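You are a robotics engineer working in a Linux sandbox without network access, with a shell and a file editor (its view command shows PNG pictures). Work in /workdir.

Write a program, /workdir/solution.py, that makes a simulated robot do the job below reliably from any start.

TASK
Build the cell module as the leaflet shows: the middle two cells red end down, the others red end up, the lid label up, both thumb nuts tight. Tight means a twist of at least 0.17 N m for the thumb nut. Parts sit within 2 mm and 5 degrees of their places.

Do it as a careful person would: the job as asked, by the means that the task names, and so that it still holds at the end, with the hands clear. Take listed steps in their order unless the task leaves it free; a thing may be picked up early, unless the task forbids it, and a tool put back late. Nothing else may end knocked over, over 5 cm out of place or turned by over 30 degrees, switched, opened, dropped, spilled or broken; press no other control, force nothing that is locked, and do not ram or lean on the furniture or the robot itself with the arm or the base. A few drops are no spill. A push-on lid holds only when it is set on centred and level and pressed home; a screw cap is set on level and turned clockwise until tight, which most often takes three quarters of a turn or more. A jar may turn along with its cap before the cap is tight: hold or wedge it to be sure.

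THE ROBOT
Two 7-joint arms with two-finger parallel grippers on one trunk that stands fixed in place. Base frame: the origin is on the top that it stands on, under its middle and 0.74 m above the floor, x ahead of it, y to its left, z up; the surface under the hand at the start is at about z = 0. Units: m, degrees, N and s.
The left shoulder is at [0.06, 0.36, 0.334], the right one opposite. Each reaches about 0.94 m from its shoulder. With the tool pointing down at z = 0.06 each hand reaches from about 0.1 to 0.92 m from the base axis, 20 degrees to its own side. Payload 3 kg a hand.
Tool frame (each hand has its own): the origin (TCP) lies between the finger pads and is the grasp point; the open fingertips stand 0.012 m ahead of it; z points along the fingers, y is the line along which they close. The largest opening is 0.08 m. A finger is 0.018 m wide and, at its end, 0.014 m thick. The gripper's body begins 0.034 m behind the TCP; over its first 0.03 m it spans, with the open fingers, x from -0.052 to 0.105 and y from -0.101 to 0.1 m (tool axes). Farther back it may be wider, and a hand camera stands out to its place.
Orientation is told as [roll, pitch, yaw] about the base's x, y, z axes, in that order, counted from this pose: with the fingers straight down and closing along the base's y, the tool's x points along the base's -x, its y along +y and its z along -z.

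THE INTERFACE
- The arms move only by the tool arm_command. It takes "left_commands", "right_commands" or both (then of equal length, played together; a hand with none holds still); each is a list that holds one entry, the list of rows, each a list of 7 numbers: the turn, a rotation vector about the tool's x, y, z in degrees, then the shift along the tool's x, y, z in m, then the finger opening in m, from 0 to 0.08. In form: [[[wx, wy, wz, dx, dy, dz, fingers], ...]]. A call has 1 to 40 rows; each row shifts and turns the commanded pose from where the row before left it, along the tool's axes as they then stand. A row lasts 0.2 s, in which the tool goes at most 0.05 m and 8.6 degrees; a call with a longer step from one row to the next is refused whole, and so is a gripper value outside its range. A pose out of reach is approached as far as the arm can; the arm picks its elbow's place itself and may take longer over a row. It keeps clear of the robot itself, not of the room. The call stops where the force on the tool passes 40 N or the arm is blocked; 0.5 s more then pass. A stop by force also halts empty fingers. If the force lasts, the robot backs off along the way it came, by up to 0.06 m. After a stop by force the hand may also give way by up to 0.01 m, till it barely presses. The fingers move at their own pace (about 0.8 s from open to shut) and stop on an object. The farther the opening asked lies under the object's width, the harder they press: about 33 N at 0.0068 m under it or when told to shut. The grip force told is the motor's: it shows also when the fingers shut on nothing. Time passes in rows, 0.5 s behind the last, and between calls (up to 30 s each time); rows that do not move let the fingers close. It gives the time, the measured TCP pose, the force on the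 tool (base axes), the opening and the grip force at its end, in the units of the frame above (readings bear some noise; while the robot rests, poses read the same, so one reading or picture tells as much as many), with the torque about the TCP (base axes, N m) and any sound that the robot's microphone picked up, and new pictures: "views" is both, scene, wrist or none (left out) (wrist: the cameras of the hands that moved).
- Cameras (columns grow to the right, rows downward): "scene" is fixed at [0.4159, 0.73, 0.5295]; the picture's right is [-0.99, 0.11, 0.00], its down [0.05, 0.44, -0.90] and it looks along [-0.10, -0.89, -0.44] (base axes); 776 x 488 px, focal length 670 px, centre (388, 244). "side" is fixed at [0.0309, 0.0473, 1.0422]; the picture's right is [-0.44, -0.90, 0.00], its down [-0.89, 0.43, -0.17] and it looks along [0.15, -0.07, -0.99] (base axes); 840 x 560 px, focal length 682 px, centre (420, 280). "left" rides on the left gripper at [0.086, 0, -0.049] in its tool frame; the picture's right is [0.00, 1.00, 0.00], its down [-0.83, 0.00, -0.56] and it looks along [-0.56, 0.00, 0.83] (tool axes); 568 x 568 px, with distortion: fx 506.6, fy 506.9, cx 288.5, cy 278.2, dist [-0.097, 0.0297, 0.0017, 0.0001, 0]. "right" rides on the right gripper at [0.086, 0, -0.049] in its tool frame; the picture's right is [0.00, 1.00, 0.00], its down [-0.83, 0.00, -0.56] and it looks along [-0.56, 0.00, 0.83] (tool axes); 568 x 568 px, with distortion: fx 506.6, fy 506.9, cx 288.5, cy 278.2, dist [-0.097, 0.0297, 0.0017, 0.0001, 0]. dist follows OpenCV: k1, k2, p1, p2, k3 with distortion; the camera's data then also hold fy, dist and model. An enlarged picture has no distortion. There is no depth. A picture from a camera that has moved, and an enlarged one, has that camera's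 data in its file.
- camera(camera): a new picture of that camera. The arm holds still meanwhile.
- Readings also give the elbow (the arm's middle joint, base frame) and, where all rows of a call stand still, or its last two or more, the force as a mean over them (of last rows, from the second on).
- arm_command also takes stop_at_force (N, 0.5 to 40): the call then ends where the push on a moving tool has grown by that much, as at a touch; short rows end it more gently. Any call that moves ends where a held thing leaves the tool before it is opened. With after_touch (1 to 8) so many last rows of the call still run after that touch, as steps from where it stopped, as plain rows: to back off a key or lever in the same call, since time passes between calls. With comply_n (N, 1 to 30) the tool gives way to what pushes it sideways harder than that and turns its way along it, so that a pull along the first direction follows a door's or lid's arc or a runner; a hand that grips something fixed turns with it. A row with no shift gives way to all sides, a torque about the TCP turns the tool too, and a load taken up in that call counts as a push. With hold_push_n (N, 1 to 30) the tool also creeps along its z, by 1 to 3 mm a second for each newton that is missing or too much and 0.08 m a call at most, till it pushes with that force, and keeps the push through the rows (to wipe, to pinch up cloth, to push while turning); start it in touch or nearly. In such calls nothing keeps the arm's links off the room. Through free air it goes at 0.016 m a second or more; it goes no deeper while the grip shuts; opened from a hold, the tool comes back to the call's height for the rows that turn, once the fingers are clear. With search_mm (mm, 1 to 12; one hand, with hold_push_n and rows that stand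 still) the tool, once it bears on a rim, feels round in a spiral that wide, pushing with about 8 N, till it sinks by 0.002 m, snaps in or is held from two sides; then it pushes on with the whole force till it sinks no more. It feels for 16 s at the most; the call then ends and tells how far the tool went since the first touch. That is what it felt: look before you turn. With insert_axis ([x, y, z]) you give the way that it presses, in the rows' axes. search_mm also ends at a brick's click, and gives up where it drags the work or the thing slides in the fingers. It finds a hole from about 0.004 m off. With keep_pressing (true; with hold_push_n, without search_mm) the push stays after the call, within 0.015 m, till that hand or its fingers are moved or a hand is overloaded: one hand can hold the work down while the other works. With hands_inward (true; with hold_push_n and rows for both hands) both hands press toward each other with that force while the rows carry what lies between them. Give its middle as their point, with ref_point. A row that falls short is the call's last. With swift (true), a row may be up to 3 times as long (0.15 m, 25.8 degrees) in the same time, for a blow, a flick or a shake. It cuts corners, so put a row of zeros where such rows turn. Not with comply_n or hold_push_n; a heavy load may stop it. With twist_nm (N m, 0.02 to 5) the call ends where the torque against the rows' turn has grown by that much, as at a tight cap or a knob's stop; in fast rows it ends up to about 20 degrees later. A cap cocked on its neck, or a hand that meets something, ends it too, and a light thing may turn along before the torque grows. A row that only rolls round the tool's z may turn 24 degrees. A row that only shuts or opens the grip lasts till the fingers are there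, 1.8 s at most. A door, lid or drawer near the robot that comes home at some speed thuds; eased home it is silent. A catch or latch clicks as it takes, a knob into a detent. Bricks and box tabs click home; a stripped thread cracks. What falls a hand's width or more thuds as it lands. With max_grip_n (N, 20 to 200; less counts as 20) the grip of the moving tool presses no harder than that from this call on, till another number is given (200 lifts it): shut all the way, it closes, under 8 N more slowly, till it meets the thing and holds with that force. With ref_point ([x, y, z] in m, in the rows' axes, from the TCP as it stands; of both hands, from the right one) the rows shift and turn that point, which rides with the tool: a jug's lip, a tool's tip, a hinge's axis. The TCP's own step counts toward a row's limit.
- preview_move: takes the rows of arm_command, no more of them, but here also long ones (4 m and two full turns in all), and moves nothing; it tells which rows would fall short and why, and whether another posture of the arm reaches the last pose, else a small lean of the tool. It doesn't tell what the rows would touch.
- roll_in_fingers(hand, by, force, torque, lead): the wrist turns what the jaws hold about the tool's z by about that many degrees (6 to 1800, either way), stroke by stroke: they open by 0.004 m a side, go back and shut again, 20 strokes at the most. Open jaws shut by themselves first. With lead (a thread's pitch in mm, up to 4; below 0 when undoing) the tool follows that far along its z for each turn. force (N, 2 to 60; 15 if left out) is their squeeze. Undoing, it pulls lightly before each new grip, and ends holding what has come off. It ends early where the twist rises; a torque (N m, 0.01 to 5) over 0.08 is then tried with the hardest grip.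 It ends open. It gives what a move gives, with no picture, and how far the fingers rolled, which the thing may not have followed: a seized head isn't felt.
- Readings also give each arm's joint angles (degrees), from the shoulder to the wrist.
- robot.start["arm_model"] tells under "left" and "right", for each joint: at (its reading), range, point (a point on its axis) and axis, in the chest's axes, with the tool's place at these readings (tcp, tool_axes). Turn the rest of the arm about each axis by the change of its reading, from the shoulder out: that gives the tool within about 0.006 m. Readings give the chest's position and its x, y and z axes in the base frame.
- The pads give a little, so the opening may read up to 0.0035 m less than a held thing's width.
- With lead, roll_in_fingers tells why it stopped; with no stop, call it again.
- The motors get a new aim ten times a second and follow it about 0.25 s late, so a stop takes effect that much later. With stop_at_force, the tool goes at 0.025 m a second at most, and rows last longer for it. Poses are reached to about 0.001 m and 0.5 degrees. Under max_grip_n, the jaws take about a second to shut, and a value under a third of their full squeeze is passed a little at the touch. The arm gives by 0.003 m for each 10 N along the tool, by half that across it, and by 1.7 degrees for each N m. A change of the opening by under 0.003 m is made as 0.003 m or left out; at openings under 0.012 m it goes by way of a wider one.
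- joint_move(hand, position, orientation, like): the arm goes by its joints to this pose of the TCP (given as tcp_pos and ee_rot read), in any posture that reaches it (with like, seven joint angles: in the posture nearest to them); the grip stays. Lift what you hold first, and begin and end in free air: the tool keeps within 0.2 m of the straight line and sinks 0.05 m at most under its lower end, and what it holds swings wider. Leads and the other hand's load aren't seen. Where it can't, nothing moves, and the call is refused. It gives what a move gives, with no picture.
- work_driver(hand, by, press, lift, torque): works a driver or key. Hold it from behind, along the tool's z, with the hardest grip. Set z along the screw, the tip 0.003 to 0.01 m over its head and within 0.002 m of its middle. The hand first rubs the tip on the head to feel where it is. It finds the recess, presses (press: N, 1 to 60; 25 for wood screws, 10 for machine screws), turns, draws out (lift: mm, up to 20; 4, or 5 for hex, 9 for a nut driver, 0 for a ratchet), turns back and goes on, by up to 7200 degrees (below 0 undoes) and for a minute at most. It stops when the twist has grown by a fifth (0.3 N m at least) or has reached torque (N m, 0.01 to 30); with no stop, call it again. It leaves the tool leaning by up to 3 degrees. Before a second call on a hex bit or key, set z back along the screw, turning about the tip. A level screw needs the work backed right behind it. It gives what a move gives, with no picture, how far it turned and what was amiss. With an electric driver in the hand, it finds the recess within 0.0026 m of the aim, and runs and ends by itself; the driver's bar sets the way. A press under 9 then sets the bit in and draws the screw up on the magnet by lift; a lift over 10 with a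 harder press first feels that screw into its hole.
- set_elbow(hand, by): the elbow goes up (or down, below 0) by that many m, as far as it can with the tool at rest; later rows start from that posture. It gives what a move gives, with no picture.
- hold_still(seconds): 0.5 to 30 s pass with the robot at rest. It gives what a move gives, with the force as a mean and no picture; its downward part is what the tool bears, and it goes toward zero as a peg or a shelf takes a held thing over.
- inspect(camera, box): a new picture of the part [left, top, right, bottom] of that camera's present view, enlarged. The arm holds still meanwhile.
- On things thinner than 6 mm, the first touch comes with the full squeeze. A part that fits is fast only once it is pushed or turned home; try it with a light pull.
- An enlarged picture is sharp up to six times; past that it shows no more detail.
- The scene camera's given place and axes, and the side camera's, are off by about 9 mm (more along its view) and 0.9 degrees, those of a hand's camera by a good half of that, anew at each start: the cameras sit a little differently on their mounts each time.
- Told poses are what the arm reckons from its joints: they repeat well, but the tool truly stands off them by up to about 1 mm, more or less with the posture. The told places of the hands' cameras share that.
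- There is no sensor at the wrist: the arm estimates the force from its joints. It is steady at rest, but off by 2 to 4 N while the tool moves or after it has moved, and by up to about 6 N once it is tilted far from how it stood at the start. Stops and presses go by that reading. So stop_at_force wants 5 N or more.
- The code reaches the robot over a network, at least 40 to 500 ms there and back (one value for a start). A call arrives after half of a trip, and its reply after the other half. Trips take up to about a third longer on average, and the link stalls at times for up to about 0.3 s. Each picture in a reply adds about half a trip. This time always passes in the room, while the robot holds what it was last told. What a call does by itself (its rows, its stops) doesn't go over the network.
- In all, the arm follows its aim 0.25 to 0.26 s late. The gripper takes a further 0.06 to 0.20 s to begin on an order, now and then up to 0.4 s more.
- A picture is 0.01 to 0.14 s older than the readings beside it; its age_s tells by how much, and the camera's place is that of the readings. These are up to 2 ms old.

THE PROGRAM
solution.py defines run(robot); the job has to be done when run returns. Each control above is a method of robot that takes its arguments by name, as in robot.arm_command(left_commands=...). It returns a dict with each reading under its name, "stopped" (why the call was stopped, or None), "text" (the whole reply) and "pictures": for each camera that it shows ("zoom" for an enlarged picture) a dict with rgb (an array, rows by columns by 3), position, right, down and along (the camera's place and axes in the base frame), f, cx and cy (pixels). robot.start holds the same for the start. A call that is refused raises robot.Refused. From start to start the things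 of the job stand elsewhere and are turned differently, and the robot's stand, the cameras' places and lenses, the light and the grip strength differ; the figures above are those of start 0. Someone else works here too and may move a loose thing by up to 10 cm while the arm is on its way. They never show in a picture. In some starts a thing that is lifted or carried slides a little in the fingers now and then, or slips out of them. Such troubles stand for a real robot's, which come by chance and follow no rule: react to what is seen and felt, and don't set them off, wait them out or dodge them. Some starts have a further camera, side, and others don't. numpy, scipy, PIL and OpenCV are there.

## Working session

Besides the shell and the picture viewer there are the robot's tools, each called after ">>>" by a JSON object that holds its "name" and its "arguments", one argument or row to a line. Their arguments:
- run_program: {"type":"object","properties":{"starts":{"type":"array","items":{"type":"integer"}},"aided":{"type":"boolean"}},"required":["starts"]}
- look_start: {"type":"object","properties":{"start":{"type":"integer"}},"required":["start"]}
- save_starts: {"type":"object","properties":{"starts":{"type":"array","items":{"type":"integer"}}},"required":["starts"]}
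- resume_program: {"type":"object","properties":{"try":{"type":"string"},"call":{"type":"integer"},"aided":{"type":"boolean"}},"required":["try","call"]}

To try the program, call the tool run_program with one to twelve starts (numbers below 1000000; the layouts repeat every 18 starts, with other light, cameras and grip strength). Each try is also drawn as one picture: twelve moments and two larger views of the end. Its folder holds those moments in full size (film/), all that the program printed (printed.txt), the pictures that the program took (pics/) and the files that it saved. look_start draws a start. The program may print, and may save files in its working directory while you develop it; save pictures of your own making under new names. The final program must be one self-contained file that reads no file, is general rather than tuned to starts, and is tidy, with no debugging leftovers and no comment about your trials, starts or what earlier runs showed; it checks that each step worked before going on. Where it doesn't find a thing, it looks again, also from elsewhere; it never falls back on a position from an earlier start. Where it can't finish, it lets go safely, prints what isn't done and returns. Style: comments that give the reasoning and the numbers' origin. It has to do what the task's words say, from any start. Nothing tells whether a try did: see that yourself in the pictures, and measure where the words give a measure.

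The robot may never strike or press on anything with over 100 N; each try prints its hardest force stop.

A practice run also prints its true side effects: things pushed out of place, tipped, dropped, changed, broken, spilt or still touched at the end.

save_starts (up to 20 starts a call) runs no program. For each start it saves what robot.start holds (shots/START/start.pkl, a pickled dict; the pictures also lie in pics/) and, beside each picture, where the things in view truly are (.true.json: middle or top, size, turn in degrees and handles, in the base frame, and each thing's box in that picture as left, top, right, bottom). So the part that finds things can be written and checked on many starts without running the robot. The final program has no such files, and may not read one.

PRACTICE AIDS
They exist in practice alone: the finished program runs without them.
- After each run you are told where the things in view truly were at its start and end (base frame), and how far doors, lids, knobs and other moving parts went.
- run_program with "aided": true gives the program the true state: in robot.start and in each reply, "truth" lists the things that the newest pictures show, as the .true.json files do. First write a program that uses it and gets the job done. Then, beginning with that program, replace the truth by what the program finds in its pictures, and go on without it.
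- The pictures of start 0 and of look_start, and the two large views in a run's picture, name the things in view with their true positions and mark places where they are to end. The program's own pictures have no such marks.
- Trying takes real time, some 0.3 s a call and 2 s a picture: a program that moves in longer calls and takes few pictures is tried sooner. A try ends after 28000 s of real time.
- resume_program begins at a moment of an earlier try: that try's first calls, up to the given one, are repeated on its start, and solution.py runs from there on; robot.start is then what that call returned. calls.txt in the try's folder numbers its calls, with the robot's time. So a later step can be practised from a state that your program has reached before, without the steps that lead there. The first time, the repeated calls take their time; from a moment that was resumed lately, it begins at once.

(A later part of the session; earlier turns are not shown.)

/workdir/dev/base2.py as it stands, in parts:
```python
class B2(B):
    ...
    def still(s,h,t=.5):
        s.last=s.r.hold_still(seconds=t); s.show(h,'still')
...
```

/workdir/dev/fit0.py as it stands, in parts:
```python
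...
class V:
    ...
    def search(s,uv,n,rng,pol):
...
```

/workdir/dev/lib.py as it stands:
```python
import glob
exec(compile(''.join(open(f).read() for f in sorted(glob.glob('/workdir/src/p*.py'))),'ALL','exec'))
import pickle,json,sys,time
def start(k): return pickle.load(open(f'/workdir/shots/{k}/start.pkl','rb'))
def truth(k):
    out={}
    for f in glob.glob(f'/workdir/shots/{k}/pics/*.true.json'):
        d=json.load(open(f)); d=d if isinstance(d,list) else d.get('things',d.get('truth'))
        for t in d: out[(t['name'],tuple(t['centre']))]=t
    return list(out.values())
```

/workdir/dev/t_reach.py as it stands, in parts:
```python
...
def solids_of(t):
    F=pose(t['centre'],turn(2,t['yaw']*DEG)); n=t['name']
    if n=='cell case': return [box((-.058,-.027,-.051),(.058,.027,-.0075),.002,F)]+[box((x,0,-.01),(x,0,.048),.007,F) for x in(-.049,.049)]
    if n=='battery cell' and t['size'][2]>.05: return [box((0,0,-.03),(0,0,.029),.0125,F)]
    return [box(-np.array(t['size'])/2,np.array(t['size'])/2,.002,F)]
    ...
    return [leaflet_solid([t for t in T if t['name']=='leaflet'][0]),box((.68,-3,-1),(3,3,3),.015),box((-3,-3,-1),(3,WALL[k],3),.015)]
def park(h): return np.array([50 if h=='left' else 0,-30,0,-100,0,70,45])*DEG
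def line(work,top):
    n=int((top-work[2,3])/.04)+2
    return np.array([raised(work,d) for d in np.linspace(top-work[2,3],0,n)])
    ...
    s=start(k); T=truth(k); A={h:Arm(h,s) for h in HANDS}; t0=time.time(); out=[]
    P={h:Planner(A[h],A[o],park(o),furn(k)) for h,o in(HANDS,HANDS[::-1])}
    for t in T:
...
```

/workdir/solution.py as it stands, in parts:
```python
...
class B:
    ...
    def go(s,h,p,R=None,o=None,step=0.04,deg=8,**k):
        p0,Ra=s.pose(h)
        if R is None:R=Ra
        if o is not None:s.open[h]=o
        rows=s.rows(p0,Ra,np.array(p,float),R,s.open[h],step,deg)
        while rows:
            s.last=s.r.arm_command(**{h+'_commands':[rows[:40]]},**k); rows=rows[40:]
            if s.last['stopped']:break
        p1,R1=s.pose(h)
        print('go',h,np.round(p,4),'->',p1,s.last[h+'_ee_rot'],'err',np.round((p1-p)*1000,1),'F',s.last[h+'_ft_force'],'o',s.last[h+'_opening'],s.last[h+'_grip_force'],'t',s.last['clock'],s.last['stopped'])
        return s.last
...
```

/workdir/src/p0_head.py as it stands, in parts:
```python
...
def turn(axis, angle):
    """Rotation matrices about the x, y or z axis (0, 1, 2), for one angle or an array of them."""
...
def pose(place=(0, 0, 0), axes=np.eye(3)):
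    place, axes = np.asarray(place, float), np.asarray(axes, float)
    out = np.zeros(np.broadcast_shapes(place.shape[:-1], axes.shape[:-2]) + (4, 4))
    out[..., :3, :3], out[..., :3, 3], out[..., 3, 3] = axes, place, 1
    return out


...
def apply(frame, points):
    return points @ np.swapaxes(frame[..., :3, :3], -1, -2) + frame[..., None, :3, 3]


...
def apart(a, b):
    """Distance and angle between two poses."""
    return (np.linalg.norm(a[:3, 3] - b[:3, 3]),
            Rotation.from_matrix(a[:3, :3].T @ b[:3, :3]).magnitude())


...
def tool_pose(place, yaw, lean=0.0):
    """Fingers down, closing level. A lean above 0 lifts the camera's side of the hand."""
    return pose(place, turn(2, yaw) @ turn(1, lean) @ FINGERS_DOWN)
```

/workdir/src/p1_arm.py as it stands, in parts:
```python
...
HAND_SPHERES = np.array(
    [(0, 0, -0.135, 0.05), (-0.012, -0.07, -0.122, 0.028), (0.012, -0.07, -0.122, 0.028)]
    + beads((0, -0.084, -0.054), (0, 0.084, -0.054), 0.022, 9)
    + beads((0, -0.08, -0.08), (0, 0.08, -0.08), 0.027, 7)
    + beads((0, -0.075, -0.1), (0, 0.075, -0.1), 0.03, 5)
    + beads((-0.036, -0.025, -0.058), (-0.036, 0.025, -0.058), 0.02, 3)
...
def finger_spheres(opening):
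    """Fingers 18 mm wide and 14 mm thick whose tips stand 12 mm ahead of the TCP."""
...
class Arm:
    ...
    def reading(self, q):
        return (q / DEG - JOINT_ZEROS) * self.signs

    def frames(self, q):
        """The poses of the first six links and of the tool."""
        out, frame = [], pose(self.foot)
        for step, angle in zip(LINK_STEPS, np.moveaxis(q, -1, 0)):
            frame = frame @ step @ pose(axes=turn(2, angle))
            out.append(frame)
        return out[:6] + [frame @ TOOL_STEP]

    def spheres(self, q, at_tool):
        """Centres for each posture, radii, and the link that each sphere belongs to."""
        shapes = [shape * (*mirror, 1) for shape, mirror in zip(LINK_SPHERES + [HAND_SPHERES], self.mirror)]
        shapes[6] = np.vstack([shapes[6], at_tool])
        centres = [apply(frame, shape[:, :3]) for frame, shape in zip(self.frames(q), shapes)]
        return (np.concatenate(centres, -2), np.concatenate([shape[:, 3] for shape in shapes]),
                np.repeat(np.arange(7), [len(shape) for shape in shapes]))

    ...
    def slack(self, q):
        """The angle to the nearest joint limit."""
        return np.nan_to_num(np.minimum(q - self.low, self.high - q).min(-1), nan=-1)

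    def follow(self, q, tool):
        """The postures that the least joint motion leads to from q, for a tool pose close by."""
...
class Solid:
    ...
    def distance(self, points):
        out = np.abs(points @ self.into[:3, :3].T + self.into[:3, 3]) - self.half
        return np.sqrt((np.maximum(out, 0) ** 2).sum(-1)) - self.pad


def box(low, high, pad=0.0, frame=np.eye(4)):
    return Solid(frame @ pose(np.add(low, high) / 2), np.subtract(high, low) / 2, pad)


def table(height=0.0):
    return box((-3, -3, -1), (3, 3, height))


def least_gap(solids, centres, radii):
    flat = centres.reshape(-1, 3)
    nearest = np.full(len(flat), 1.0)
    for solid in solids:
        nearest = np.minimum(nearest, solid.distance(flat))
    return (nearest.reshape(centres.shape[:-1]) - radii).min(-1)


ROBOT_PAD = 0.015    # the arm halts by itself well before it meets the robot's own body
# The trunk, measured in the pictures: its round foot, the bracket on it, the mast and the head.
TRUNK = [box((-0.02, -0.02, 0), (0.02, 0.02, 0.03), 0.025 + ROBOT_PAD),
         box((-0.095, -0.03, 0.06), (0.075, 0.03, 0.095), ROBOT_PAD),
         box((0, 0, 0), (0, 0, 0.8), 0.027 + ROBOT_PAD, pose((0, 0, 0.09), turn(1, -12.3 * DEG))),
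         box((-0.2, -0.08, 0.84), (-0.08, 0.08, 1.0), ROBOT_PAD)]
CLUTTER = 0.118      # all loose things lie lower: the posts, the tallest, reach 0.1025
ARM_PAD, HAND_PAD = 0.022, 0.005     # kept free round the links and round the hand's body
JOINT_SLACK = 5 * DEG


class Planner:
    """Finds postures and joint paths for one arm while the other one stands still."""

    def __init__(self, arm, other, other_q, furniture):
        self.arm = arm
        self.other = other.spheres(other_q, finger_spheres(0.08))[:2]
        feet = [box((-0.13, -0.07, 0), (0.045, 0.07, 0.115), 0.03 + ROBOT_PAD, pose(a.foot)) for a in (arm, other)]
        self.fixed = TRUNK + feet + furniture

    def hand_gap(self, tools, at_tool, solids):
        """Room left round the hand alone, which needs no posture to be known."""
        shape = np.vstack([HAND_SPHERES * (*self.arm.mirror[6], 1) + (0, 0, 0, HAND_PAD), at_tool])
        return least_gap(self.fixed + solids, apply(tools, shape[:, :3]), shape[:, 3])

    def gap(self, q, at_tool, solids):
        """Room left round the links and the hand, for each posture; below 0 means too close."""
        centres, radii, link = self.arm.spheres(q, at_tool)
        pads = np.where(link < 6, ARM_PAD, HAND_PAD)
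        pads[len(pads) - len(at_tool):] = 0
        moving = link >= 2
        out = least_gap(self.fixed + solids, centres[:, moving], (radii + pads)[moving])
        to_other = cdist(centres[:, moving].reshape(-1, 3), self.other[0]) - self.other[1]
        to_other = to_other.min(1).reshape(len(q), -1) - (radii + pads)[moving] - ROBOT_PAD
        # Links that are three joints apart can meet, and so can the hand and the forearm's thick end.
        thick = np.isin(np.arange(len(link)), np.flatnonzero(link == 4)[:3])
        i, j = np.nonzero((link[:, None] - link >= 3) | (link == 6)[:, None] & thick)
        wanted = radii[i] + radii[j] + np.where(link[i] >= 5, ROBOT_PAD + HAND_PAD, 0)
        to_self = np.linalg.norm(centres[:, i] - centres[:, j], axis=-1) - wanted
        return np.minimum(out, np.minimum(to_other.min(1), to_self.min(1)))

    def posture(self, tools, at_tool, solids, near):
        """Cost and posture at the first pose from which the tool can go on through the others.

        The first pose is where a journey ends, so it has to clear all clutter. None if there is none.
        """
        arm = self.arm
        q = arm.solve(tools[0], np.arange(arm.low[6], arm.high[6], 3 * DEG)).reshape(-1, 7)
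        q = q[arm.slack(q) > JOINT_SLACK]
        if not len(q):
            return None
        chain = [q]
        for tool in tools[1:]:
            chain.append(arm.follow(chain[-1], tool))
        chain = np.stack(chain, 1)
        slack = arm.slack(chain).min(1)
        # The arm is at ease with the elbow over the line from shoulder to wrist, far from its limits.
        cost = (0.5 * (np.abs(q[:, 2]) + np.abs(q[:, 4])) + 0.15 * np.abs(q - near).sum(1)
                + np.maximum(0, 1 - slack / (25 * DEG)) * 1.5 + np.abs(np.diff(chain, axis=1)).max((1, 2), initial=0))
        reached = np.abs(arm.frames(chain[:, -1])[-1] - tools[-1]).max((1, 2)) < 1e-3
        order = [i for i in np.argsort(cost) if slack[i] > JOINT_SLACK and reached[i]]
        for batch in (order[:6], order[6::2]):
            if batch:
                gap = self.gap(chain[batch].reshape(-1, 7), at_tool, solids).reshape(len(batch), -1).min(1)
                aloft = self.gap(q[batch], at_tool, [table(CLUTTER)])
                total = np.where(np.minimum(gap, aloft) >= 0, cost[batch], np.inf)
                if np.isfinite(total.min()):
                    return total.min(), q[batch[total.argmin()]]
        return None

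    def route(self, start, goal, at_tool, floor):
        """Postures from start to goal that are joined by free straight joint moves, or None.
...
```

```bash
cd /workdir && cat > /tmp/a.py <<'EOF'
exec(open('dev/lib.py').read())
D=pickle.load(open('runs/003_start3/data.pkl','rb'))
for d in D[::3]:
    p=d['pic']; h=d['h']; r=d['read']
    T=pose(r[h+'_tcp_pos'],Rotation.from_euler('xyz',r[h+'_ee_rot'],degrees=True).as_matrix()@FINGERS_DOWN)
    C=pose(p['position'],np.stack([p['right'],p['down'],p['along']],1))
    M=inv(T)@C
    print(h,p['position'],np.round(M[:3,3]*1000,2),np.round(Rotation.from_matrix(M[:3,:3]).as_euler('xyz',degrees=True),2))
print({k:v for k,v in p.items() if k!='rgb'})
for k in range(0,18,2):
    s=start(k)
    for h in HANDS:
        p=s['pictures'][h]
        T=pose(s[h+'_tcp_pos'],Rotation.from_euler('xyz',s[h+'_ee_rot'],degrees=True).as_matrix()@FINGERS_DOWN)
        M=inv(T)@pose(p['position'],np.stack([p['right'],p['down'],p['along']],1))
        print(k,h,np.round(M[:3,3]*1000,1),np.round(Rotation.from_matrix(M[:3,:3]).as_euler('xyz',degrees=True),1),p['f'],p['cx'],end=' | ')
    print()
print(start(17)['left_tcp_pos'],start(17)['right_tcp_pos'])
EOF
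python3 /tmp/a.py
```

```text
right [ 0.1178 -0.0547  0.2994] [ 85.5   0.1 -48.9] [-3.413e+01  1.000e-02  9.005e+01]
right [ 0.2861 -0.1555  0.1992] [ 85.67  -0.78 -48.8 ] [-34.25   0.12  89.98]
right [ 0.2436 -0.0979  0.2928] [ 85.24  -0.51 -49.07] [-3.415e+01  4.000e-02  9.001e+01]
right [0.2859 0.0466 0.1982] [ 86.14   1.13 -48.76] [-3.419e+01 -5.000e-02  9.005e+01]
right [ 0.1866 -0.294   0.2017] [ 85.34  -0.74 -48.96] [-3.417e+01  7.000e-02  9.003e+01]
right [ 0.3336 -0.2847  0.205 ] [ 85.39  -0.53 -49.09] [-34.18   0.12  89.95]
left [ 0.1852 -0.0558  0.1998] [ 85.77  -0.7  -48.8 ] [-3.419e+01  1.000e-02  8.996e+01]
left [ 0.2845 -0.0421  0.2499] [ 85.43   0.34 -49.07] [-34.21  -0.1   90.02]
left [0.2549 0.1338 0.235 ] [ 8.540e+01 -6.000e-02 -4.934e+01] [-3.415e+01 -9.000e-02  9.001e+01]
left [0.3092 0.2644 0.2444] [ 85.43   0.19 -49.04] [-34.19  -0.1   90.02]
{'position': array([0.3092, 0.2644, 0.2444]), 'right': array([ 0.8676,  0.4972, -0.0018]), 'down': array([ 0.4824, -0.8409,  0.2452]), 'along': array([ 0.1204, -0.2136, -0.9694]), 'f': 506.6, 'cx': 288.5, 'cy': 278.2, 'fy': 506.9, 'dist': array([-0.097 ,  0.0297,  0.0017,  0.0001,  0.    ]), 'model': 'radial', 'age_s': 0.048}
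0 left [ 86.8  -1.1 -48.8] [-34.3  -0.   89.9] 506.6 288.5 | 0 right [ 85.5  -1.1 -48.4] [-34.3   0.   90. ] 506.6 288.5 | 
2 left [ 85.2   0.1 -49.1] [-34.2  -0.   90.1] 506.6 288.5 | 2 right [ 85.9   0.9 -48.7] [-34.2  -0.1  90.1] 506.6 288.5 | 
4 left [ 86.6   1.1 -49. ] [-34.1  -0.1  90. ] 506.6 288.5 | 4 right [ 87.7  -0.3 -48.8] [-34.2  -0.   89.9] 506.6 288.5 | 
6 left [ 86.4  -0.5 -48.8] [-34.2  -0.   90.1] 506.6 288.5 | 6 right [ 85.5  -0.9 -48.5] [-34.2  -0.1  90.1] 506.6 288.5 | 
8 left [ 85.4  -1.  -48.8] [-34.3  -0.1  90. ] 506.6 288.5 | 8 right [ 84.7   0.3 -48.6] [-34.3  -0.1  90. ] 506.6 288.5 | 
10 left [ 85.6  -0.9 -49. ] [-34.2  -0.1  89.9] 506.6 288.5 | 10 right [ 84.9   0.4 -48.8] [-34.2  -0.   89.9] 506.6 288.5 | 
12 left [ 85.7   0.9 -48.8] [-34.2  -0.   90. ] 506.6 288.5 | 12 right [ 86.8   0.9 -48.4] [-34.3  -0.   90. ] 506.6 288.5 | 
14 left [ 85.5   0.6 -48.9] [-34.3  -0.   90. ] 506.6 288.5 | 14 right [ 86.8   1.3 -48.5] [-34.2  -0.   90. ] 506.6 288.5 | 
16 left [ 86.6  -0.5 -48.7] [-34.4  -0.1  90. ] 506.6 288.5 | 16 right [ 85.8  -0.9 -48.7] [-34.3  -0.1  90. ] 506.6 288.5 | 
[0.6154, -0.013, 0.32] [0.3485, -0.5219, 0.3036]
```

```bash
cd /workdir && cat > src/p3_rig.py <<'EOF'


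# ---------------------------------------------------------------- driving the robot

class Setback(Exception):
    """A step did not work out; the caller looks again and decides anew."""


class Rig:
    """The robot's controls in terms of poses. Each hand's commanded pose is tracked in aim."""

    def __init__(self, robot):
        self.robot, self.now = robot, robot.start
        self.arms = {hand: Arm(hand, robot.start) for hand in HANDS}
        self.aim = {hand: self.tool(hand) for hand in HANDS}
        self.opening = dict.fromkeys(HANDS, 0.08)

    def tool(self, hand):
        axes = Rotation.from_euler("xyz", self.now[hand + "_ee_rot"], degrees=True).as_matrix()
        return pose(self.now[hand + "_tcp_pos"], axes @ FINGERS_DOWN)

    def joints(self, hand):
        return self.arms[hand].joints(self.now[hand + "_joint angles"])

    def width(self, hand):
        return self.now[hand + "_opening"]

    def rest(self, seconds=0.5):
        self.now = self.robot.hold_still(seconds=seconds)

    def rows(self, hand, goals, speed):
        """Rows that lead straight from one goal to the next; a row lasts 0.2 s."""
        out, at = [], self.aim[hand]
        for goal in goals:
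            length, angle = apart(at, goal)
            count = int(max(1, np.ceil(length / (0.2 * speed)), np.ceil(angle / (8 * DEG))))
            twist = Rotation.from_matrix(at[:3, :3].T @ goal[:3, :3]).as_rotvec() / count
            shift, axes = (goal[:3, 3] - at[:3, 3]) / count, at[:3, :3]
            for _ in range(count):
                out.append([*twist / DEG, *axes.T @ shift, self.opening[hand]])
                axes = axes @ Rotation.from_rotvec(twist).as_matrix()
            at = goal
        return out

    def send(self, hand, rows, goal, **options):
        """Plays rows that end at goal, and returns why they were stopped, if they were."""
        rows = np.array(rows, float).tolist()
        for first in range(0, len(rows), 40):
            self.now = self.robot.arm_command(**{hand + "_commands": [rows[first:first + 40]]}, **options)
            if self.now["stopped"]:
                break
        length, angle = apart(self.tool(hand), goal)
        rebased = self.now["stopped"] or "commanded pose is now" in self.now["text"]
        self.aim[hand] = self.tool(hand) if rebased else goal
        if rebased and not self.now["stopped"] and (length > 0.003 or angle > 2 * DEG):
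            return "out of reach"
        return self.now["stopped"]

    def glide(self, hand, *goals, speed=0.15, settle=0, **options):
        rows = self.rows(hand, goals, speed) + [[0] * 6 + [self.opening[hand]]] * settle
        return self.send(hand, rows, goals[-1], **options)

    def can_glide(self, hand, *goals):
        reply = self.robot.preview_move(**{hand + "_commands": [np.array(self.rows(hand, goals, 0.15)).tolist()]})
        return "fall short" not in reply["text"]

    def grip(self, hand, opening, **options):
        self.opening[hand] = opening
        self.send(hand, [[0] * 6 + [opening]], self.aim[hand], **options)

    def swing(self, hand, path):
        """Moves by the joints through the postures of a path."""
        arm = self.arms[hand]
        for a, b in zip(path, path[1:]):
            # joint_move leaves the straight joint line if the tool strays or sags, so cut such moves up.
            for parts in range(1, 9):
                tcp = arm.frames(np.linspace(a, b, 8 * parts + 1))[-1][:, :3, 3]
                pieces = [tcp[8 * k:8 * k + 9] for k in range(parts)]
                if all(np.linalg.norm(p - np.linspace(p[0], p[-1], 9), axis=1).max() < 0.15
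                       and p[:, 2].min() > min(p[0, 2], p[-1, 2]) - 0.035 for p in pieces):
                    break
            for q in np.linspace(a, b, parts + 1)[1:]:
                goal = arm.frames(q)[-1]
                angles = Rotation.from_matrix(goal[:3, :3] @ FINGERS_DOWN).as_euler("xyz", degrees=True)
                try:
                    reply = self.robot.joint_move(hand=hand, position=goal[:3, 3].tolist(),
                                                  orientation=angles.tolist(), like=arm.reading(q).tolist())
                except self.robot.Refused as refusal:
                    raise Setback(f"a move was refused: {refusal}") from None
                self.now, self.aim[hand] = reply, goal
                if reply["stopped"]:
                    self.rest()
                    self.aim[hand] = self.tool(hand)
                    raise Setback(f"a move was stopped: {reply['stopped']}")
EOF
cat > dev/build.sh <<'EOF'
#!/bin/bash
cd /workdir; cat src/p*.py "$@" > solution.py; python3 -m py_compile solution.py && wc -l solution.py
EOF
chmod +x dev/build.sh
cat > dev/x_probe.py <<'EOF'

import re,pickle,time
def run(robot):
    rig=Rig(robot); A=rig.arms; OT={'left':'right','right':'left'}
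    furn=[box((.66,-3,-1),(3,3,3),.0),box((-3,-3,-1),(3,-.52,3),.0),box((.42,-1,0),(1,1,.27))]
    F=finger_spheres(.08)
    def planner(h): return Planner(A[h],A[OT[h]],rig.joints(OT[h]),furn)
    def goq(h,q,tag=''):
        path=planner(h).route(rig.joints(h),q,F,CLUTTER)
        t=rig.now['clock']; rig.swing(h,path); a=rig.tool(h); qa=rig.joints(h); t1=rig.now['clock']; rig.rest()
        print(tag,h,'n',len(path),'dt %.1f'%(t1-t),'maxdq %.0f'%(np.abs(path[0]-q).max()/DEG),'qerr %.1f'%(np.abs(rig.joints(h)-q).max()/DEG),'err',np.round((a-rig.aim[h])[:3,3]*1e3,1),np.round((rig.tool(h)-rig.aim[h])[:3,3]*1e3,1))
    def go(h,T,tag=''):
        r=planner(h).posture(T[None],F,[table()],rig.joints(h))
        if r is None: print('no posture',h,T[:3,3]); return False
        goq(h,r[1],tag); return True
    for h in HANDS:
        T=rig.tool(h); T[0,3]-=.05; T[2,3]=.4; q0=rig.joints(h)
        print(rig.glide(h,T), np.round((rig.joints(h)-A[h].follow(q0[None],T)[0])/DEG))
    goq('right',np.array([0,-30,0,-100,0,70,45])*DEG,'park')
    def parts(h,q):
        P=planner(h); c,r,l=A[h].spheres(q[None],F); m=l>=2; out=[]
        for name,sol in(('foot',TRUNK[:1]),('brk',TRUNK[1:2]),('mast',TRUNK[2:3]),('own',P.fixed[4:5]),('oth',P.fixed[5:6])):
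            d=np.min([s.distance(c[0,m]) for s in sol],0)-r[m]+ROBOT_PAD
            if d.min()<.06: out.append('%s %.0f(l%d)'%(name,d.min()*1e3,l[m][d.argmin()]))
        d=(cdist(c[0,m],P.other[0])-P.other[1]).min(1)-r[m]
        if d.min()<.06: out.append('arm %.0f(l%d)'%(d.min()*1e3,l[m][d.argmin()]))
        d=cdist(c[0],c[0])-r-r[:,None]; d[~(l[:,None]-l>=3)]=1; i,j=np.unravel_index(d.argmin(),d.shape)
        if d.min()<.06: out.append('self %.0f(l%d,l%d)'%(d.min()*1e3,l[i],l[j]))
        return ' '.join(out)+' slack %.0f q %s'%(A[h].slack(q)/DEG,np.round(q/DEG).astype(int).tolist())
    def probe(h,p,yaw,lean,to,real=True):
        T=tool_pose(p,yaw*DEG,lean*DEG)
        if not go(h,T): return
        G=tool_pose(to,yaw*DEG,lean*DEG); rows=np.array(rig.rows(h,[G],np.linalg.norm(np.subtract(to,p))/39.5/.2)).tolist()
        txt=robot.preview_move(**{h+'_commands':[rows]})['text']
        print('  PROBE',p,yaw,lean,to,txt[:330].replace('\n',' | '))
        q=rig.joints(h)
        if real:
            s=rig.glide(h,G,speed=.08); N=rig.tool(h)
            print('   real',s,N[:3,3],np.round(apart(N,G)[1]/DEG),parts(h,rig.joints(h)),[x[:150] for x in rig.now['text'].split('\n') if not x.startswith(('left','right','chest','clock','head'))])
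            for u in np.linspace(0,1,6)[1:]: q=A[h].follow(q[None],tool_pose(np.add(p,u*(N[:3,3]-p)),yaw*DEG,lean*DEG))[0]
            print('   drift',np.round((rig.joints(h)-q)/DEG))
            rig.glide(h,T)
        else:
            m=re.search(r'rows? (\d+)',txt)
            if m:
                n=int(m.group(1))
                for u in np.linspace(0,n/len(rows),6)[1:]: q=A[h].follow(q[None],tool_pose(np.add(p,u*np.subtract(to,p)),yaw*DEG,lean*DEG))[0]
                print('   at',np.round(A[h].frames(q)[-1][:3,3],3),parts(h,q))
    probe('left',(.22,0,.16),0,0,(.02,0,.16))
    probe('left',(.22,0,.16),-90,0,(.02,0,.16))
    probe('left',(.22,0,.16),-180,0,(.02,0,.16))
    probe('left',(.11,0,.2),-180,0,(.11,0,.02),False)
    probe('left',(.13,-.1,.16),-90,0,(.10,-.3,.16))
    probe('left',(.13,-.1,.16),-180,0,(.10,-.3,.16))
    probe('left',(.3,-.25,.16),-90,0,(.1,-.34,.16))
    probe('left',(.36,.36,.16),0,0,(.16,.36,.16))
    probe('left',(.36,.36,.16),-180,30,(.16,.36,.16))
    probe('left',(.32,.36,.16),-180,0,(.32,.36,.02),False)
EOF
dev/build.sh dev/x_probe.py
```

```text
500 solution.py
```

>>> {"name": "run_program", "arguments": {
  "starts": [11],
  "aided": true
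}}

```text
start 11: the program ran to its end; ended at 78 s after 40 calls; force stops 0; side effects: none; picture: runs/008_start11/film.png
truly, at the start (base frame, m): cell case middle [0.174, -0.067, 0.051], turned 115.0 degrees; battery cell middle [0.253, 0.255, 0.035], turned 67.0 degrees; battery cell middle [0.332, 0.154, 0.041], turned -86.0 degrees; battery cell middle [0.378, 0.208, 0.041], turned -86.0 degrees; battery cell middle [0.335, 0.104, 0.041], turned -86.0 degrees; battery cell middle [0.382, 0.158, 0.041], turned -86.0 degrees; battery cell middle [0.438, 0.103, 0.035], turned -104.0 degrees; contact plate middle [0.151, -0.229, 0.004], turned -41.0 degrees; module lid middle [0.304, -0.202, 0.006], turned 73.0 degrees; thumb nut middle [0.317, -0.07, 0.007], turned 51.0 degrees; thumb nut middle [0.407, -0.169, 0.007], turned -100.0 degrees; leaflet middle [0.592, -0.008, 0.133], turned -97.0 degrees; cell block middle [0.357, 0.156, 0.012], turned -86.0 degrees
truly, at the end (base frame, m): cell case middle [0.174, -0.067, 0.051], turned 115.0 degrees; battery cell middle [0.253, 0.255, 0.035], turned 67.0 degrees; battery cell middle [0.332, 0.154, 0.041], turned -86.0 degrees; battery cell middle [0.378, 0.208, 0.041], turned -86.0 degrees; battery cell middle [0.335, 0.104, 0.041], turned -86.0 degrees; battery cell middle [0.382, 0.158, 0.041], turned -86.0 degrees; battery cell middle [0.438, 0.103, 0.035], turned -104.0 degrees; contact plate middle [0.151, -0.229, 0.004], turned -41.0 degrees; module lid middle [0.304, -0.202, 0.006], turned 73.0 degrees; thumb nut middle [0.317, -0.07, 0.007], turned 51.0 degrees; thumb nut middle [0.407, -0.169, 0.007], turned -100.0 degrees; leaflet middle [0.592, -0.008, 0.133], turned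 -97.0 degrees; cell block middle [0.357, 0.156, 0.012], turned -86.0 degrees
   real None [0.0969 0.0004 0.1598] 0.0 brk 53(l6) mast -10(l6) slack 11 q [-69, -13, -17, -163, -8, 150, 56] []
   drift [ 1. -0. -1. -0. -0.  0.  0.]
 left n 2 dt 3.1 maxdq 81 qerr 1.3 err [-0.3 -0.1  0.2] [-0.2 -0.1  0.2]
  PROBE (0.22, 0, 0.16) -180 0 (0.02, 0, 0.16) left hand would fall short: row 35, 36, 37, 38, 39, 40 (row 35: the arm would meet the robot's body; short by 0.004 m and 0.0 degrees; no clear posture reaches the last pose from here; it does with the tool turned by [0.0, 30.0, 0.0] degrees about the base axes)
   real None [ 0.0479 -0.0003  0.1596] 0.0 brk 55(l6) mast -8(l6) slack 11 q [-74, -13, -20, -163, -9, 150, 139] []
   drift [ 1. -0. -1. -0. -0. -0.  0.]
 left n 2 dt 2.0 maxdq 33 qerr 1.6 err [ 0.3  0.  -0.3] [ 0.5 -0.1 -0.4]
  PROBE (0.11, 0, 0.2) -180 0 (0.11, 0, 0.02) every row is in reach
 left n 3 dt 5.6 maxdq 103 qerr 1.3 err [-0.5 -0.2 -0.1] [-0.3 -0.1 -0.2]
  PROBE (0.13, -0.1, 0.16) -90 0 (0.1, -0.3, 0.16) left hand would fall short: row 18, 19, 20, 21, 22, 23, 24, 25, 26, 27, 28, 29, 30, 31, 32, 33, 34, 35, 36, 37, 38, 39, 40 (row 18: the arm would meet the other arm; short by 0.005 m and 0.0 degrees; no clear posture reaches the last pose from here)
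   real None [ 0.117  -0.1836  0.1596] 0.0 arm 12(l5) slack 48 q [-27, 26, -57, -126, 33, 136, 28] []
   drift [-0. -0.  0. -0. -0.  0.  0.]
 left n 2 dt 3.3 maxdq 95 qerr 0.2 err [ 0.1 -0.3  0. ] [-0.1  0.  -0.1]
  PROBE (0.13, -0.1, 0.16) -180 0 (0.1, -0.3, 0.16) left hand would fall short: row 17, 18, 19, 20, 21, 22, 23, 24, 25, 26, 27, 28, 29, 30, 31, 32, 33, 34, 35, 36, 37, 38, 39, 40 (row 17: the arm would meet the other arm; short by 0.005 m and 0.0 degrees; no clear posture reaches the last pose from here)
   real None [ 0.1183 -0.1782  0.1601] 0.0 oth 40(l6) arm -7(l6) slack 47 q [-25, 26, -59, -127, 33, 136, 118] []
   drift [ 0.  0. -0.  0.  0. -0.  0.]
 left n 3 dt 6.0 maxdq 119 qerr 2.0 err [-0.  -0.2 -0.1] [-0.3 -0.3  0.2]
  PROBE (0.3, -0.25, 0.16) -90 0 (0.1, -0.34, 0.16) left hand would fall short: row 21, 22, 23, 24, 25, 26, 27, 28, 29, 30, 31, 32, 33, 34, 35, 36, 37, 38, 39, 40 (row 21: the arm would meet the other arm; short by 0.005 m and 0.0 degrees; no clear posture reaches the last pose from here)
   real None [ 0.2073 -0.2915  0.1599] 0.0 oth 31(l6) arm 10(l6) slack 56 q [-38, 43, -47, -97, 37, 124, 36] []
   drift [ 37.  11. -44.   2.  35.  -8. -20.]
no posture left [0.36 0.36 0.16]
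no posture left [0.36 0.36 0.16]
no posture left [0.32 0.36 0.16]
```

```bash
cd /workdir && head -12 runs/008_start11/printed.txt | sed 's/row [0-9, ]*(/(/' | cut -c1-260
```

```text
None [-0. -0.  0. -0.  0.  0. -0.]
None [ 0. -0. -0. -0. -0.  0.  0.]
park right n 2 dt 2.2 maxdq 39 qerr 0.2 err [ 0.3 -0.2 -0.3] [ 0.3 -0.2 -0.1]
 left n 3 dt 4.2 maxdq 53 qerr 0.3 err [-0.2  0.4 -0.3] [-0.   0.2 -0. ]
  PROBE (0.22, 0, 0.16) 0 0 (0.02, 0, 0.16) left hand would fall short: (row 25: the arm would meet the robot's body; short by 0.005 m and 0.0 degrees; no clear posture reaches the last pose from here; it does with the tool turned by [-30.0, 0.0, 0.0] degrees 
   real None [0.1008 0.0006 0.1595] 0.0 brk 59(l6) mast -8(l6) slack 11 q [-68, -13, -17, -163, -8, 150, -33] []
   drift [ 1. -0. -1. -0. -1.  0.  0.]
 left n 2 dt 3.0 maxdq 81 qerr 0.2 err [ 0.1 -0.1  0.2] [ 0.1 -0.1  0.1]
  PROBE (0.22, 0, 0.16) -90 0 (0.02, 0, 0.16) left hand would fall short: (row 26: the arm would meet the robot's body; short by 0.005 m and 0.0 degrees; no clear posture reaches the last pose from here)
   real None [0.0969 0.0004 0.1598] 0.0 brk 53(l6) mast -10(l6) slack 11 q [-69, -13, -17, -163, -8, 150, 56] []
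   drift [ 1. -0. -1. -0. -0.  0.  0.]
 left n 2 dt 3.1 maxdq 81 qerr 1.3 err [-0.3 -0.1  0.2] [-0.2 -0.1  0.2]
```

```bash
cd /workdir && python3 - <<'EOF'
import pickle,cv2,numpy as np
t=[]
for k in range(18):
    s=pickle.load(open(f'shots/{k}/start.pkl','rb'))
    if 'side' in s['pictures']:
        p=s['pictures']['side']; im=cv2.resize(p['rgb'],(420,280),interpolation=cv2.INTER_AREA); cv2.putText(im,'%d %s'%(k,np.round(p['position'],1)),(5,20),0,.6,(255,255,0),2); t.append(im)
t+=[0*t[0]]*(-len(t)%4)
cv2.imwrite('v/m.png',np.vstack([np.hstack(t[i:i+4]) for i in range(0,len(t),4)])[...,::-1])
EOF
```

```text
(no output)
```

View /workdir/v/m.png

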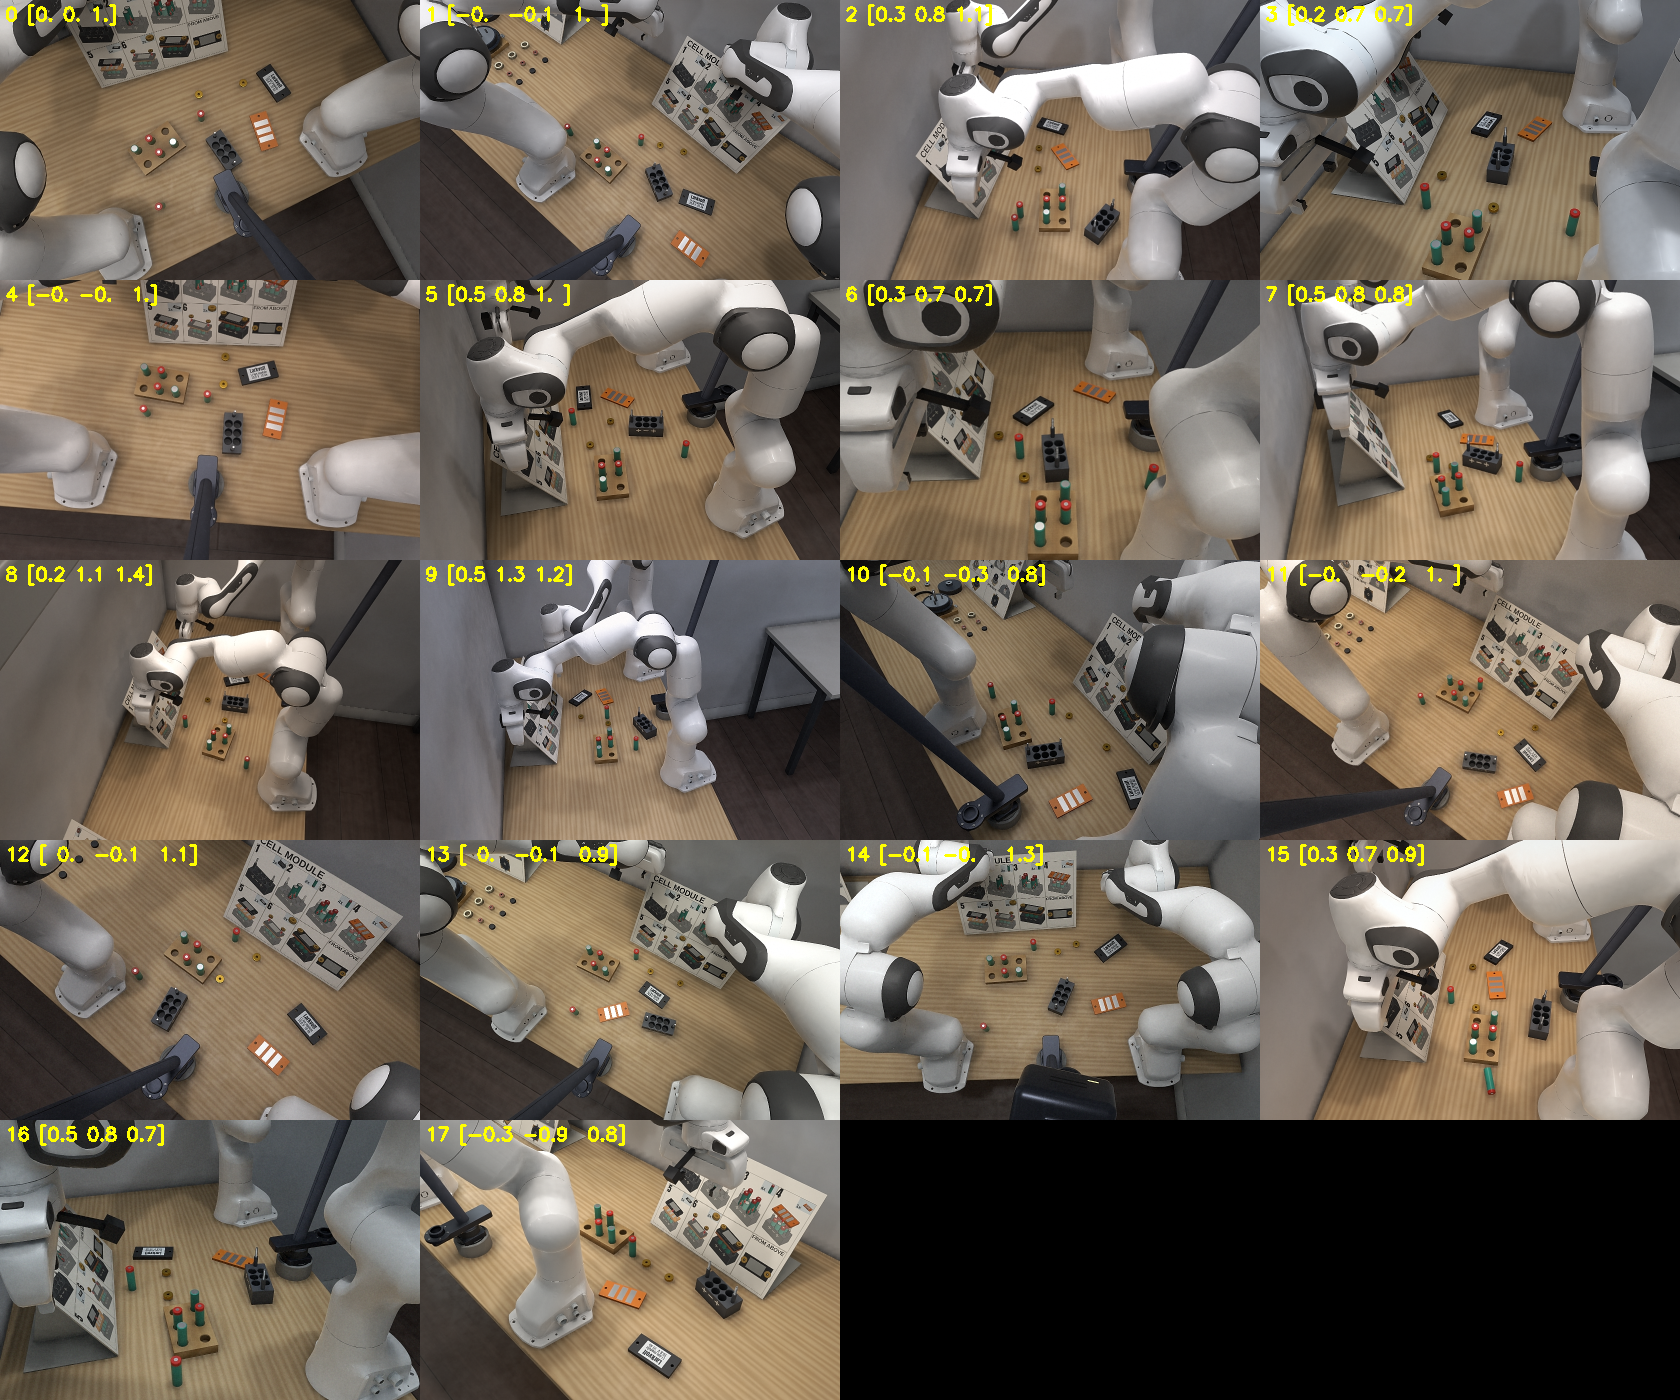

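```bash
cd /workdir && python3 - <<'EOF'
s=open('src/p1_arm.py').read()
a=s.index('ROBOT_PAD = 0.015'); b=s.index('    def posture(self')
s=s[:a]+'''# The trunk, measured in the pictures: its round foot, the bracket on it, the mast and the head.
TRUNK = [box((-0.02, -0.02, 0), (0.02, 0.02, 0.03), 0.025),
         box((-0.095, -0.03, 0.06), (0.075, 0.03, 0.095)),
         box((0, 0, 0), (0, 0, 0.8), 0.02, pose((0, 0, 0.09), turn(1, -12.3 * DEG))),
         box((-0.22, -0.09, 0.84), (-0.07, 0.09, 1.0))]
CLUTTER = 0.115      # all loose things lie lower: the posts, the tallest, reach 0.1025
# Kept free round the links and round the hand's body. Toward the robot itself less will do, since
# the arm's own control keeps clear of that; this is about where it halts.
ARM_PAD, HAND_PAD, SELF_PAD = 0.02, 0.003, 0.008
JOINT_SLACK = 3 * DEG


class Planner:
    """Finds postures and joint paths for one arm while the other one stands still."""

    def __init__(self, arm, other, other_q, furniture):
        self.arm, self.furniture = arm, furniture
        self.other = other.spheres(other_q, finger_spheres(0.08))[:2]
        self.body = TRUNK + [box((-0.125, -0.04, 0), (0.03, 0.04, 0.085), 0.045, pose(a.foot)) for a in (arm, other)]

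    def room_gap(self, centres, radii, pads, solids):
        to_other = (cdist(centres.reshape(-1, 3), self.other[0]) - self.other[1]).min(1).reshape(centres.shape[:-1])
        to_robot = np.minimum((to_other - radii).min(-1), least_gap(self.body, centres, radii))
        return np.minimum(to_robot - SELF_PAD, least_gap(self.furniture + solids, centres, radii + pads))

    def hand_gap(self, tools, at_tool, solids):
        """Room left round the hand alone, which needs no posture to be known."""
        shape = np.vstack([HAND_SPHERES * (*self.arm.mirror[6], 1), at_tool])
        pads = HAND_PAD * (np.arange(len(shape)) < len(HAND_SPHERES))
        return self.room_gap(apply(tools, shape[:, :3]), shape[:, 3], pads, solids)

    def gap(self, q, at_tool, solids):
        """Room left round the links and the hand, for each posture; below 0 means too close."""
        centres, radii, link = self.arm.spheres(q, at_tool)
        pads = np.where(link < 6, ARM_PAD, HAND_PAD)
        pads[len(pads) - len(at_tool):] = 0
        moving = link >= 2
        # Links that are three joints apart can meet, and so can the hand and the forearm's thick end.
        thick = np.isin(np.arange(len(link)), np.flatnonzero(link == 4)[:3])
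        i, j = np.nonzero((link[:, None] - link >= 3) | (link == 6)[:, None] & thick)
        to_self = np.linalg.norm(centres[:, i] - centres[:, j], axis=-1) - radii[i] - radii[j] - SELF_PAD
        return np.minimum(to_self.min(1), self.room_gap(centres[:, moving], radii[moving], pads[moving], solids))

'''+s[b:]
open('src/p1_arm.py','w').write(s)
s=open('dev/t_reach.py').read()
s=s.replace("def park(h): return np.array([50 if h=='left' else 0,-30,0,-100,0,70,45])*DEG","""def park(h): return np.array([0,-30,0,-100,0,70,45])*DEG
def parks(h): return [park(h)]+[np.array([a*(1 if h=='right' else -1),-3,0,-35,0,90,45])*DEG for a in(0,30,60,90,-30,-60)]""")
s=s.replace("P={h:Planner(A[h],A[o],park(o),furn(k)) for h,o in(HANDS,HANDS[::-1])}","PP={h:[Planner(A[h],A[o],q,furn(k)) for q in parks(o)] for h,o in(HANDS,HANDS[::-1])}")
a=s.index("        for h in HANDS:\n            got"); b=s.index("        out.append(")
s=s[:a]+'''        if n in('contact plate','module lid'): pts=[(x+d*np.cos(t['yaw']*DEG),y+d*np.sin(t['yaw']*DEG),.0135) for d in(0,-.02,.02,-.035,.035)]; o=.068
        def test(P,p,lean):
            F=finger_spheres(o)
            for yw in yaws:
                W=tool_pose(np.add(p,(0,0,abs(lean)*.0001)),yw*DEG,lean*DEG); L=line(W,.19 if n in('battery cell','cell case') else .14)
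                if P.hand_gap(L,F,sol).min()>=0 and P.posture(L,F,sol,park(h)) is not None: return True
        for h in HANDS:
            got='--'
            for lean,ip in itertools.product((0,10,-10,20,-20,30,40,50,60),range(7)):
                if z<.03 and abs(lean)>25: break
                P=PP[h][ip]
                if n=='cell case': ok=all(test(P,p,lean) for p in pts); j=0
                else: j=next((j for j,p in enumerate(pts) if test(P,p,lean)),None); ok=j is not None
                if ok: got=str(lean)+('p%d'%ip if ip else '')+('o%d'%j if j else ''); break
            res+=h[0].upper()+got
        if res=='L0R0': continue
'''+s[b:]
open('dev/t_reach.py','w').write(s)
EOF
python3 dev/t_reach.py
```

```text
0 CASE(13,-4)L--R-- P(13,-18)L0o2R0o2 c(20,13)L10R0 c(24,19)L10R0 c(6,19)L40R0p3 1s
1 P(12,-18)L0R0o2 c(14,17)L20R0 c(14,22)L40R0p2 c(17,40)L50R-20 c(19,22)L30R0 c(20,27)L30R0 2s
2 CASE(14,17)L--R0p2 1s
3 P(21,-25)L0R0o2 c(10,12)L20R0 1s
4 c(19,19)L20R0 n(30,-3)L10R10 1s
5 P(26,-17)L0R0o2 c(11,14)L10R0 0s
6 P(11,-20)L20o4R-- c(22,20)L20R0 c(22,25)L30R0 c(27,25)L10R0 c(28,30)L20R0 c(3,16)L20R0 2s
7 LID(22,-37)L--R-- P(16,-21)L10o4R-- c(9,1)L-10R-10 n(28,-9)L--R-- 2s
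8 P(12,-21)L--R-- c(18,28)L40R0 1s
9 CASE(12,8)L20R0 c(19,19)L20R0 1s
10 CASE(19,6)L10R0 c(13,19)L30R0 c(14,23)L40R0p2 c(18,39)L50R-20 c(19,22)L30R0 c(20,27)L30R0 3s
11 P(15,-22)L--R-- c(25,25)L20R0 1s
12 CASE(10,11)L60R0 c(11,26)L--R50p2 c(24,17)L10R0 c(29,22)L10R0 n(26,6)L10R10 2s
13 CASE(22,-13)L0R20 c(11,16)L20R0 1s
14 c(11,22)L40R0p2 1s
15 CASE(12,9)L30R0 c(26,18)L10R0 c(26,30)L30R0 2s
16 CASE(12,5)L10R10 P(14,-8)L0R10 0s
17 CASE(33,-64)L--R0 LID(9,-63)L--R0o1 P(17,-45)L--R-- c(11,-15)L0R20 c(28,-25)L0R10 c(28,-30)L0R20 c(30,-36)L0R10 n(29,-42)L-10R0 n(30,-50)L--R0 3s
```

```bash
cd /workdir && cat > dev/t_slab.py <<'EOF'
import sys; sys.argv=['x']; __name__='m'
exec(open('dev/t_reach.py').read())
for k,n in((7,'module lid'),(7,'contact plate'),(8,'contact plate'),(11,'contact plate'),(17,'contact plate'),(6,'contact plate'),(0,'contact plate')):
    s=start(k); T=truth(k); A={h:Arm(h,s) for h in HANDS}
    t=[u for u in T if u['name']==n][0]; x,y,z=t['centre']
    sol=[table()]+[x for u in T if u is not t and u['name'] not in('leaflet','battery cell','cell case') for x in solids_of(u)]
    print(k,n,t['centre'],t['yaw'])
    for h,o in(HANDS,HANDS[::-1]):
        PP=[Planner(A[h],A[o],q,furn(k)) for q in parks(o)]; F=finger_spheres(.066)
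        for d in(-.048,-.03,0,.03,.048):
            for yw in(0,180):
                ok=[]
                for lean in range(-30,61,10):
                    W=tool_pose((x+d*np.cos(t['yaw']*DEG),y+d*np.sin(t['yaw']*DEG),.0135+abs(lean)*.00006),(t['yaw']+yw)*DEG,lean*DEG); L=line(W,.14+max(0,abs(lean)-20)*.001)
                    ip=next((i for i,P in enumerate(PP) if P.hand_gap(L,F,sol).min()>=0 and P.posture(L,F,sol,park(h)) is not None),None)
                    if ip is not None: ok.append('%d/p%d'%(lean,ip))
                if ok: print('   ',h,d,yw,' '.join(ok))
EOF
python3 dev/t_slab.py
```

```text
7 module lid [0.227, -0.378, 0.006] 105.0
    right -0.048 180 40/p0 50/p0
    right -0.03 180 40/p0 50/p0
    right 0 180 50/p0
7 contact plate [0.163, -0.219, 0.004] -23.0
    left 0 0 50/p0
    left 0.03 0 10/p0 20/p0 30/p0 40/p0 50/p0
    left 0.03 180 -20/p0 -10/p0
    left 0.048 0 0/p0 10/p0 20/p0 30/p0 40/p0 50/p0
    left 0.048 180 -20/p0 -10/p0 0/p0
    right 0 0 50/p0
    right 0.03 0 50/p0
    right 0.048 0 40/p0 50/p0
8 contact plate [0.127, -0.212, 0.004] -33.0
    left -0.048 180 30/p0
    right -0.048 180 50/p0
11 contact plate [0.151, -0.229, 0.004] -41.0
    left -0.048 180 30/p0 40/p0
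17 contact plate [0.174, -0.452, 0.004] 111.0
    right -0.048 180 30/p0 40/p0 50/p0
    right -0.03 180 30/p0 40/p0 50/p0
    right 0 180 40/p0 50/p0
6 contact plate [0.117, -0.201, 0.004] 147.0
    left 0.03 0 20/p0 30/p0
    left 0.048 0 10/p0 20/p0
    left 0.048 180 -10/p0
    right 0.03 0 50/p0
0 contact plate [0.136, -0.18, 0.004] -8.0
    left 0 0 20/p0 30/p0 40/p0 50/p0
    left 0 180 -20/p0
    left 0.03 0 0/p0 10/p0 20/p0 30/p0 40/p0 50/p0
    left 0.03 180 -20/p0 -10/p0 0/p0
    left 0.048 0 -20/p0 -10/p0 0/p0 10/p0 20/p0 30/p0 40/p0 50/p0
    left 0.048 180 -10/p0 0/p0 10/p0 20/p0
    right 0 0 40/p0 50/p0
    right 0.03 0 0/p0 40/p0 50/p0
    right 0.048 0 -20/p0 -10/p0 0/p0 30/p0 40/p0 50/p0
    right 0.048 180 0/p0 10/p0 20/p0
```

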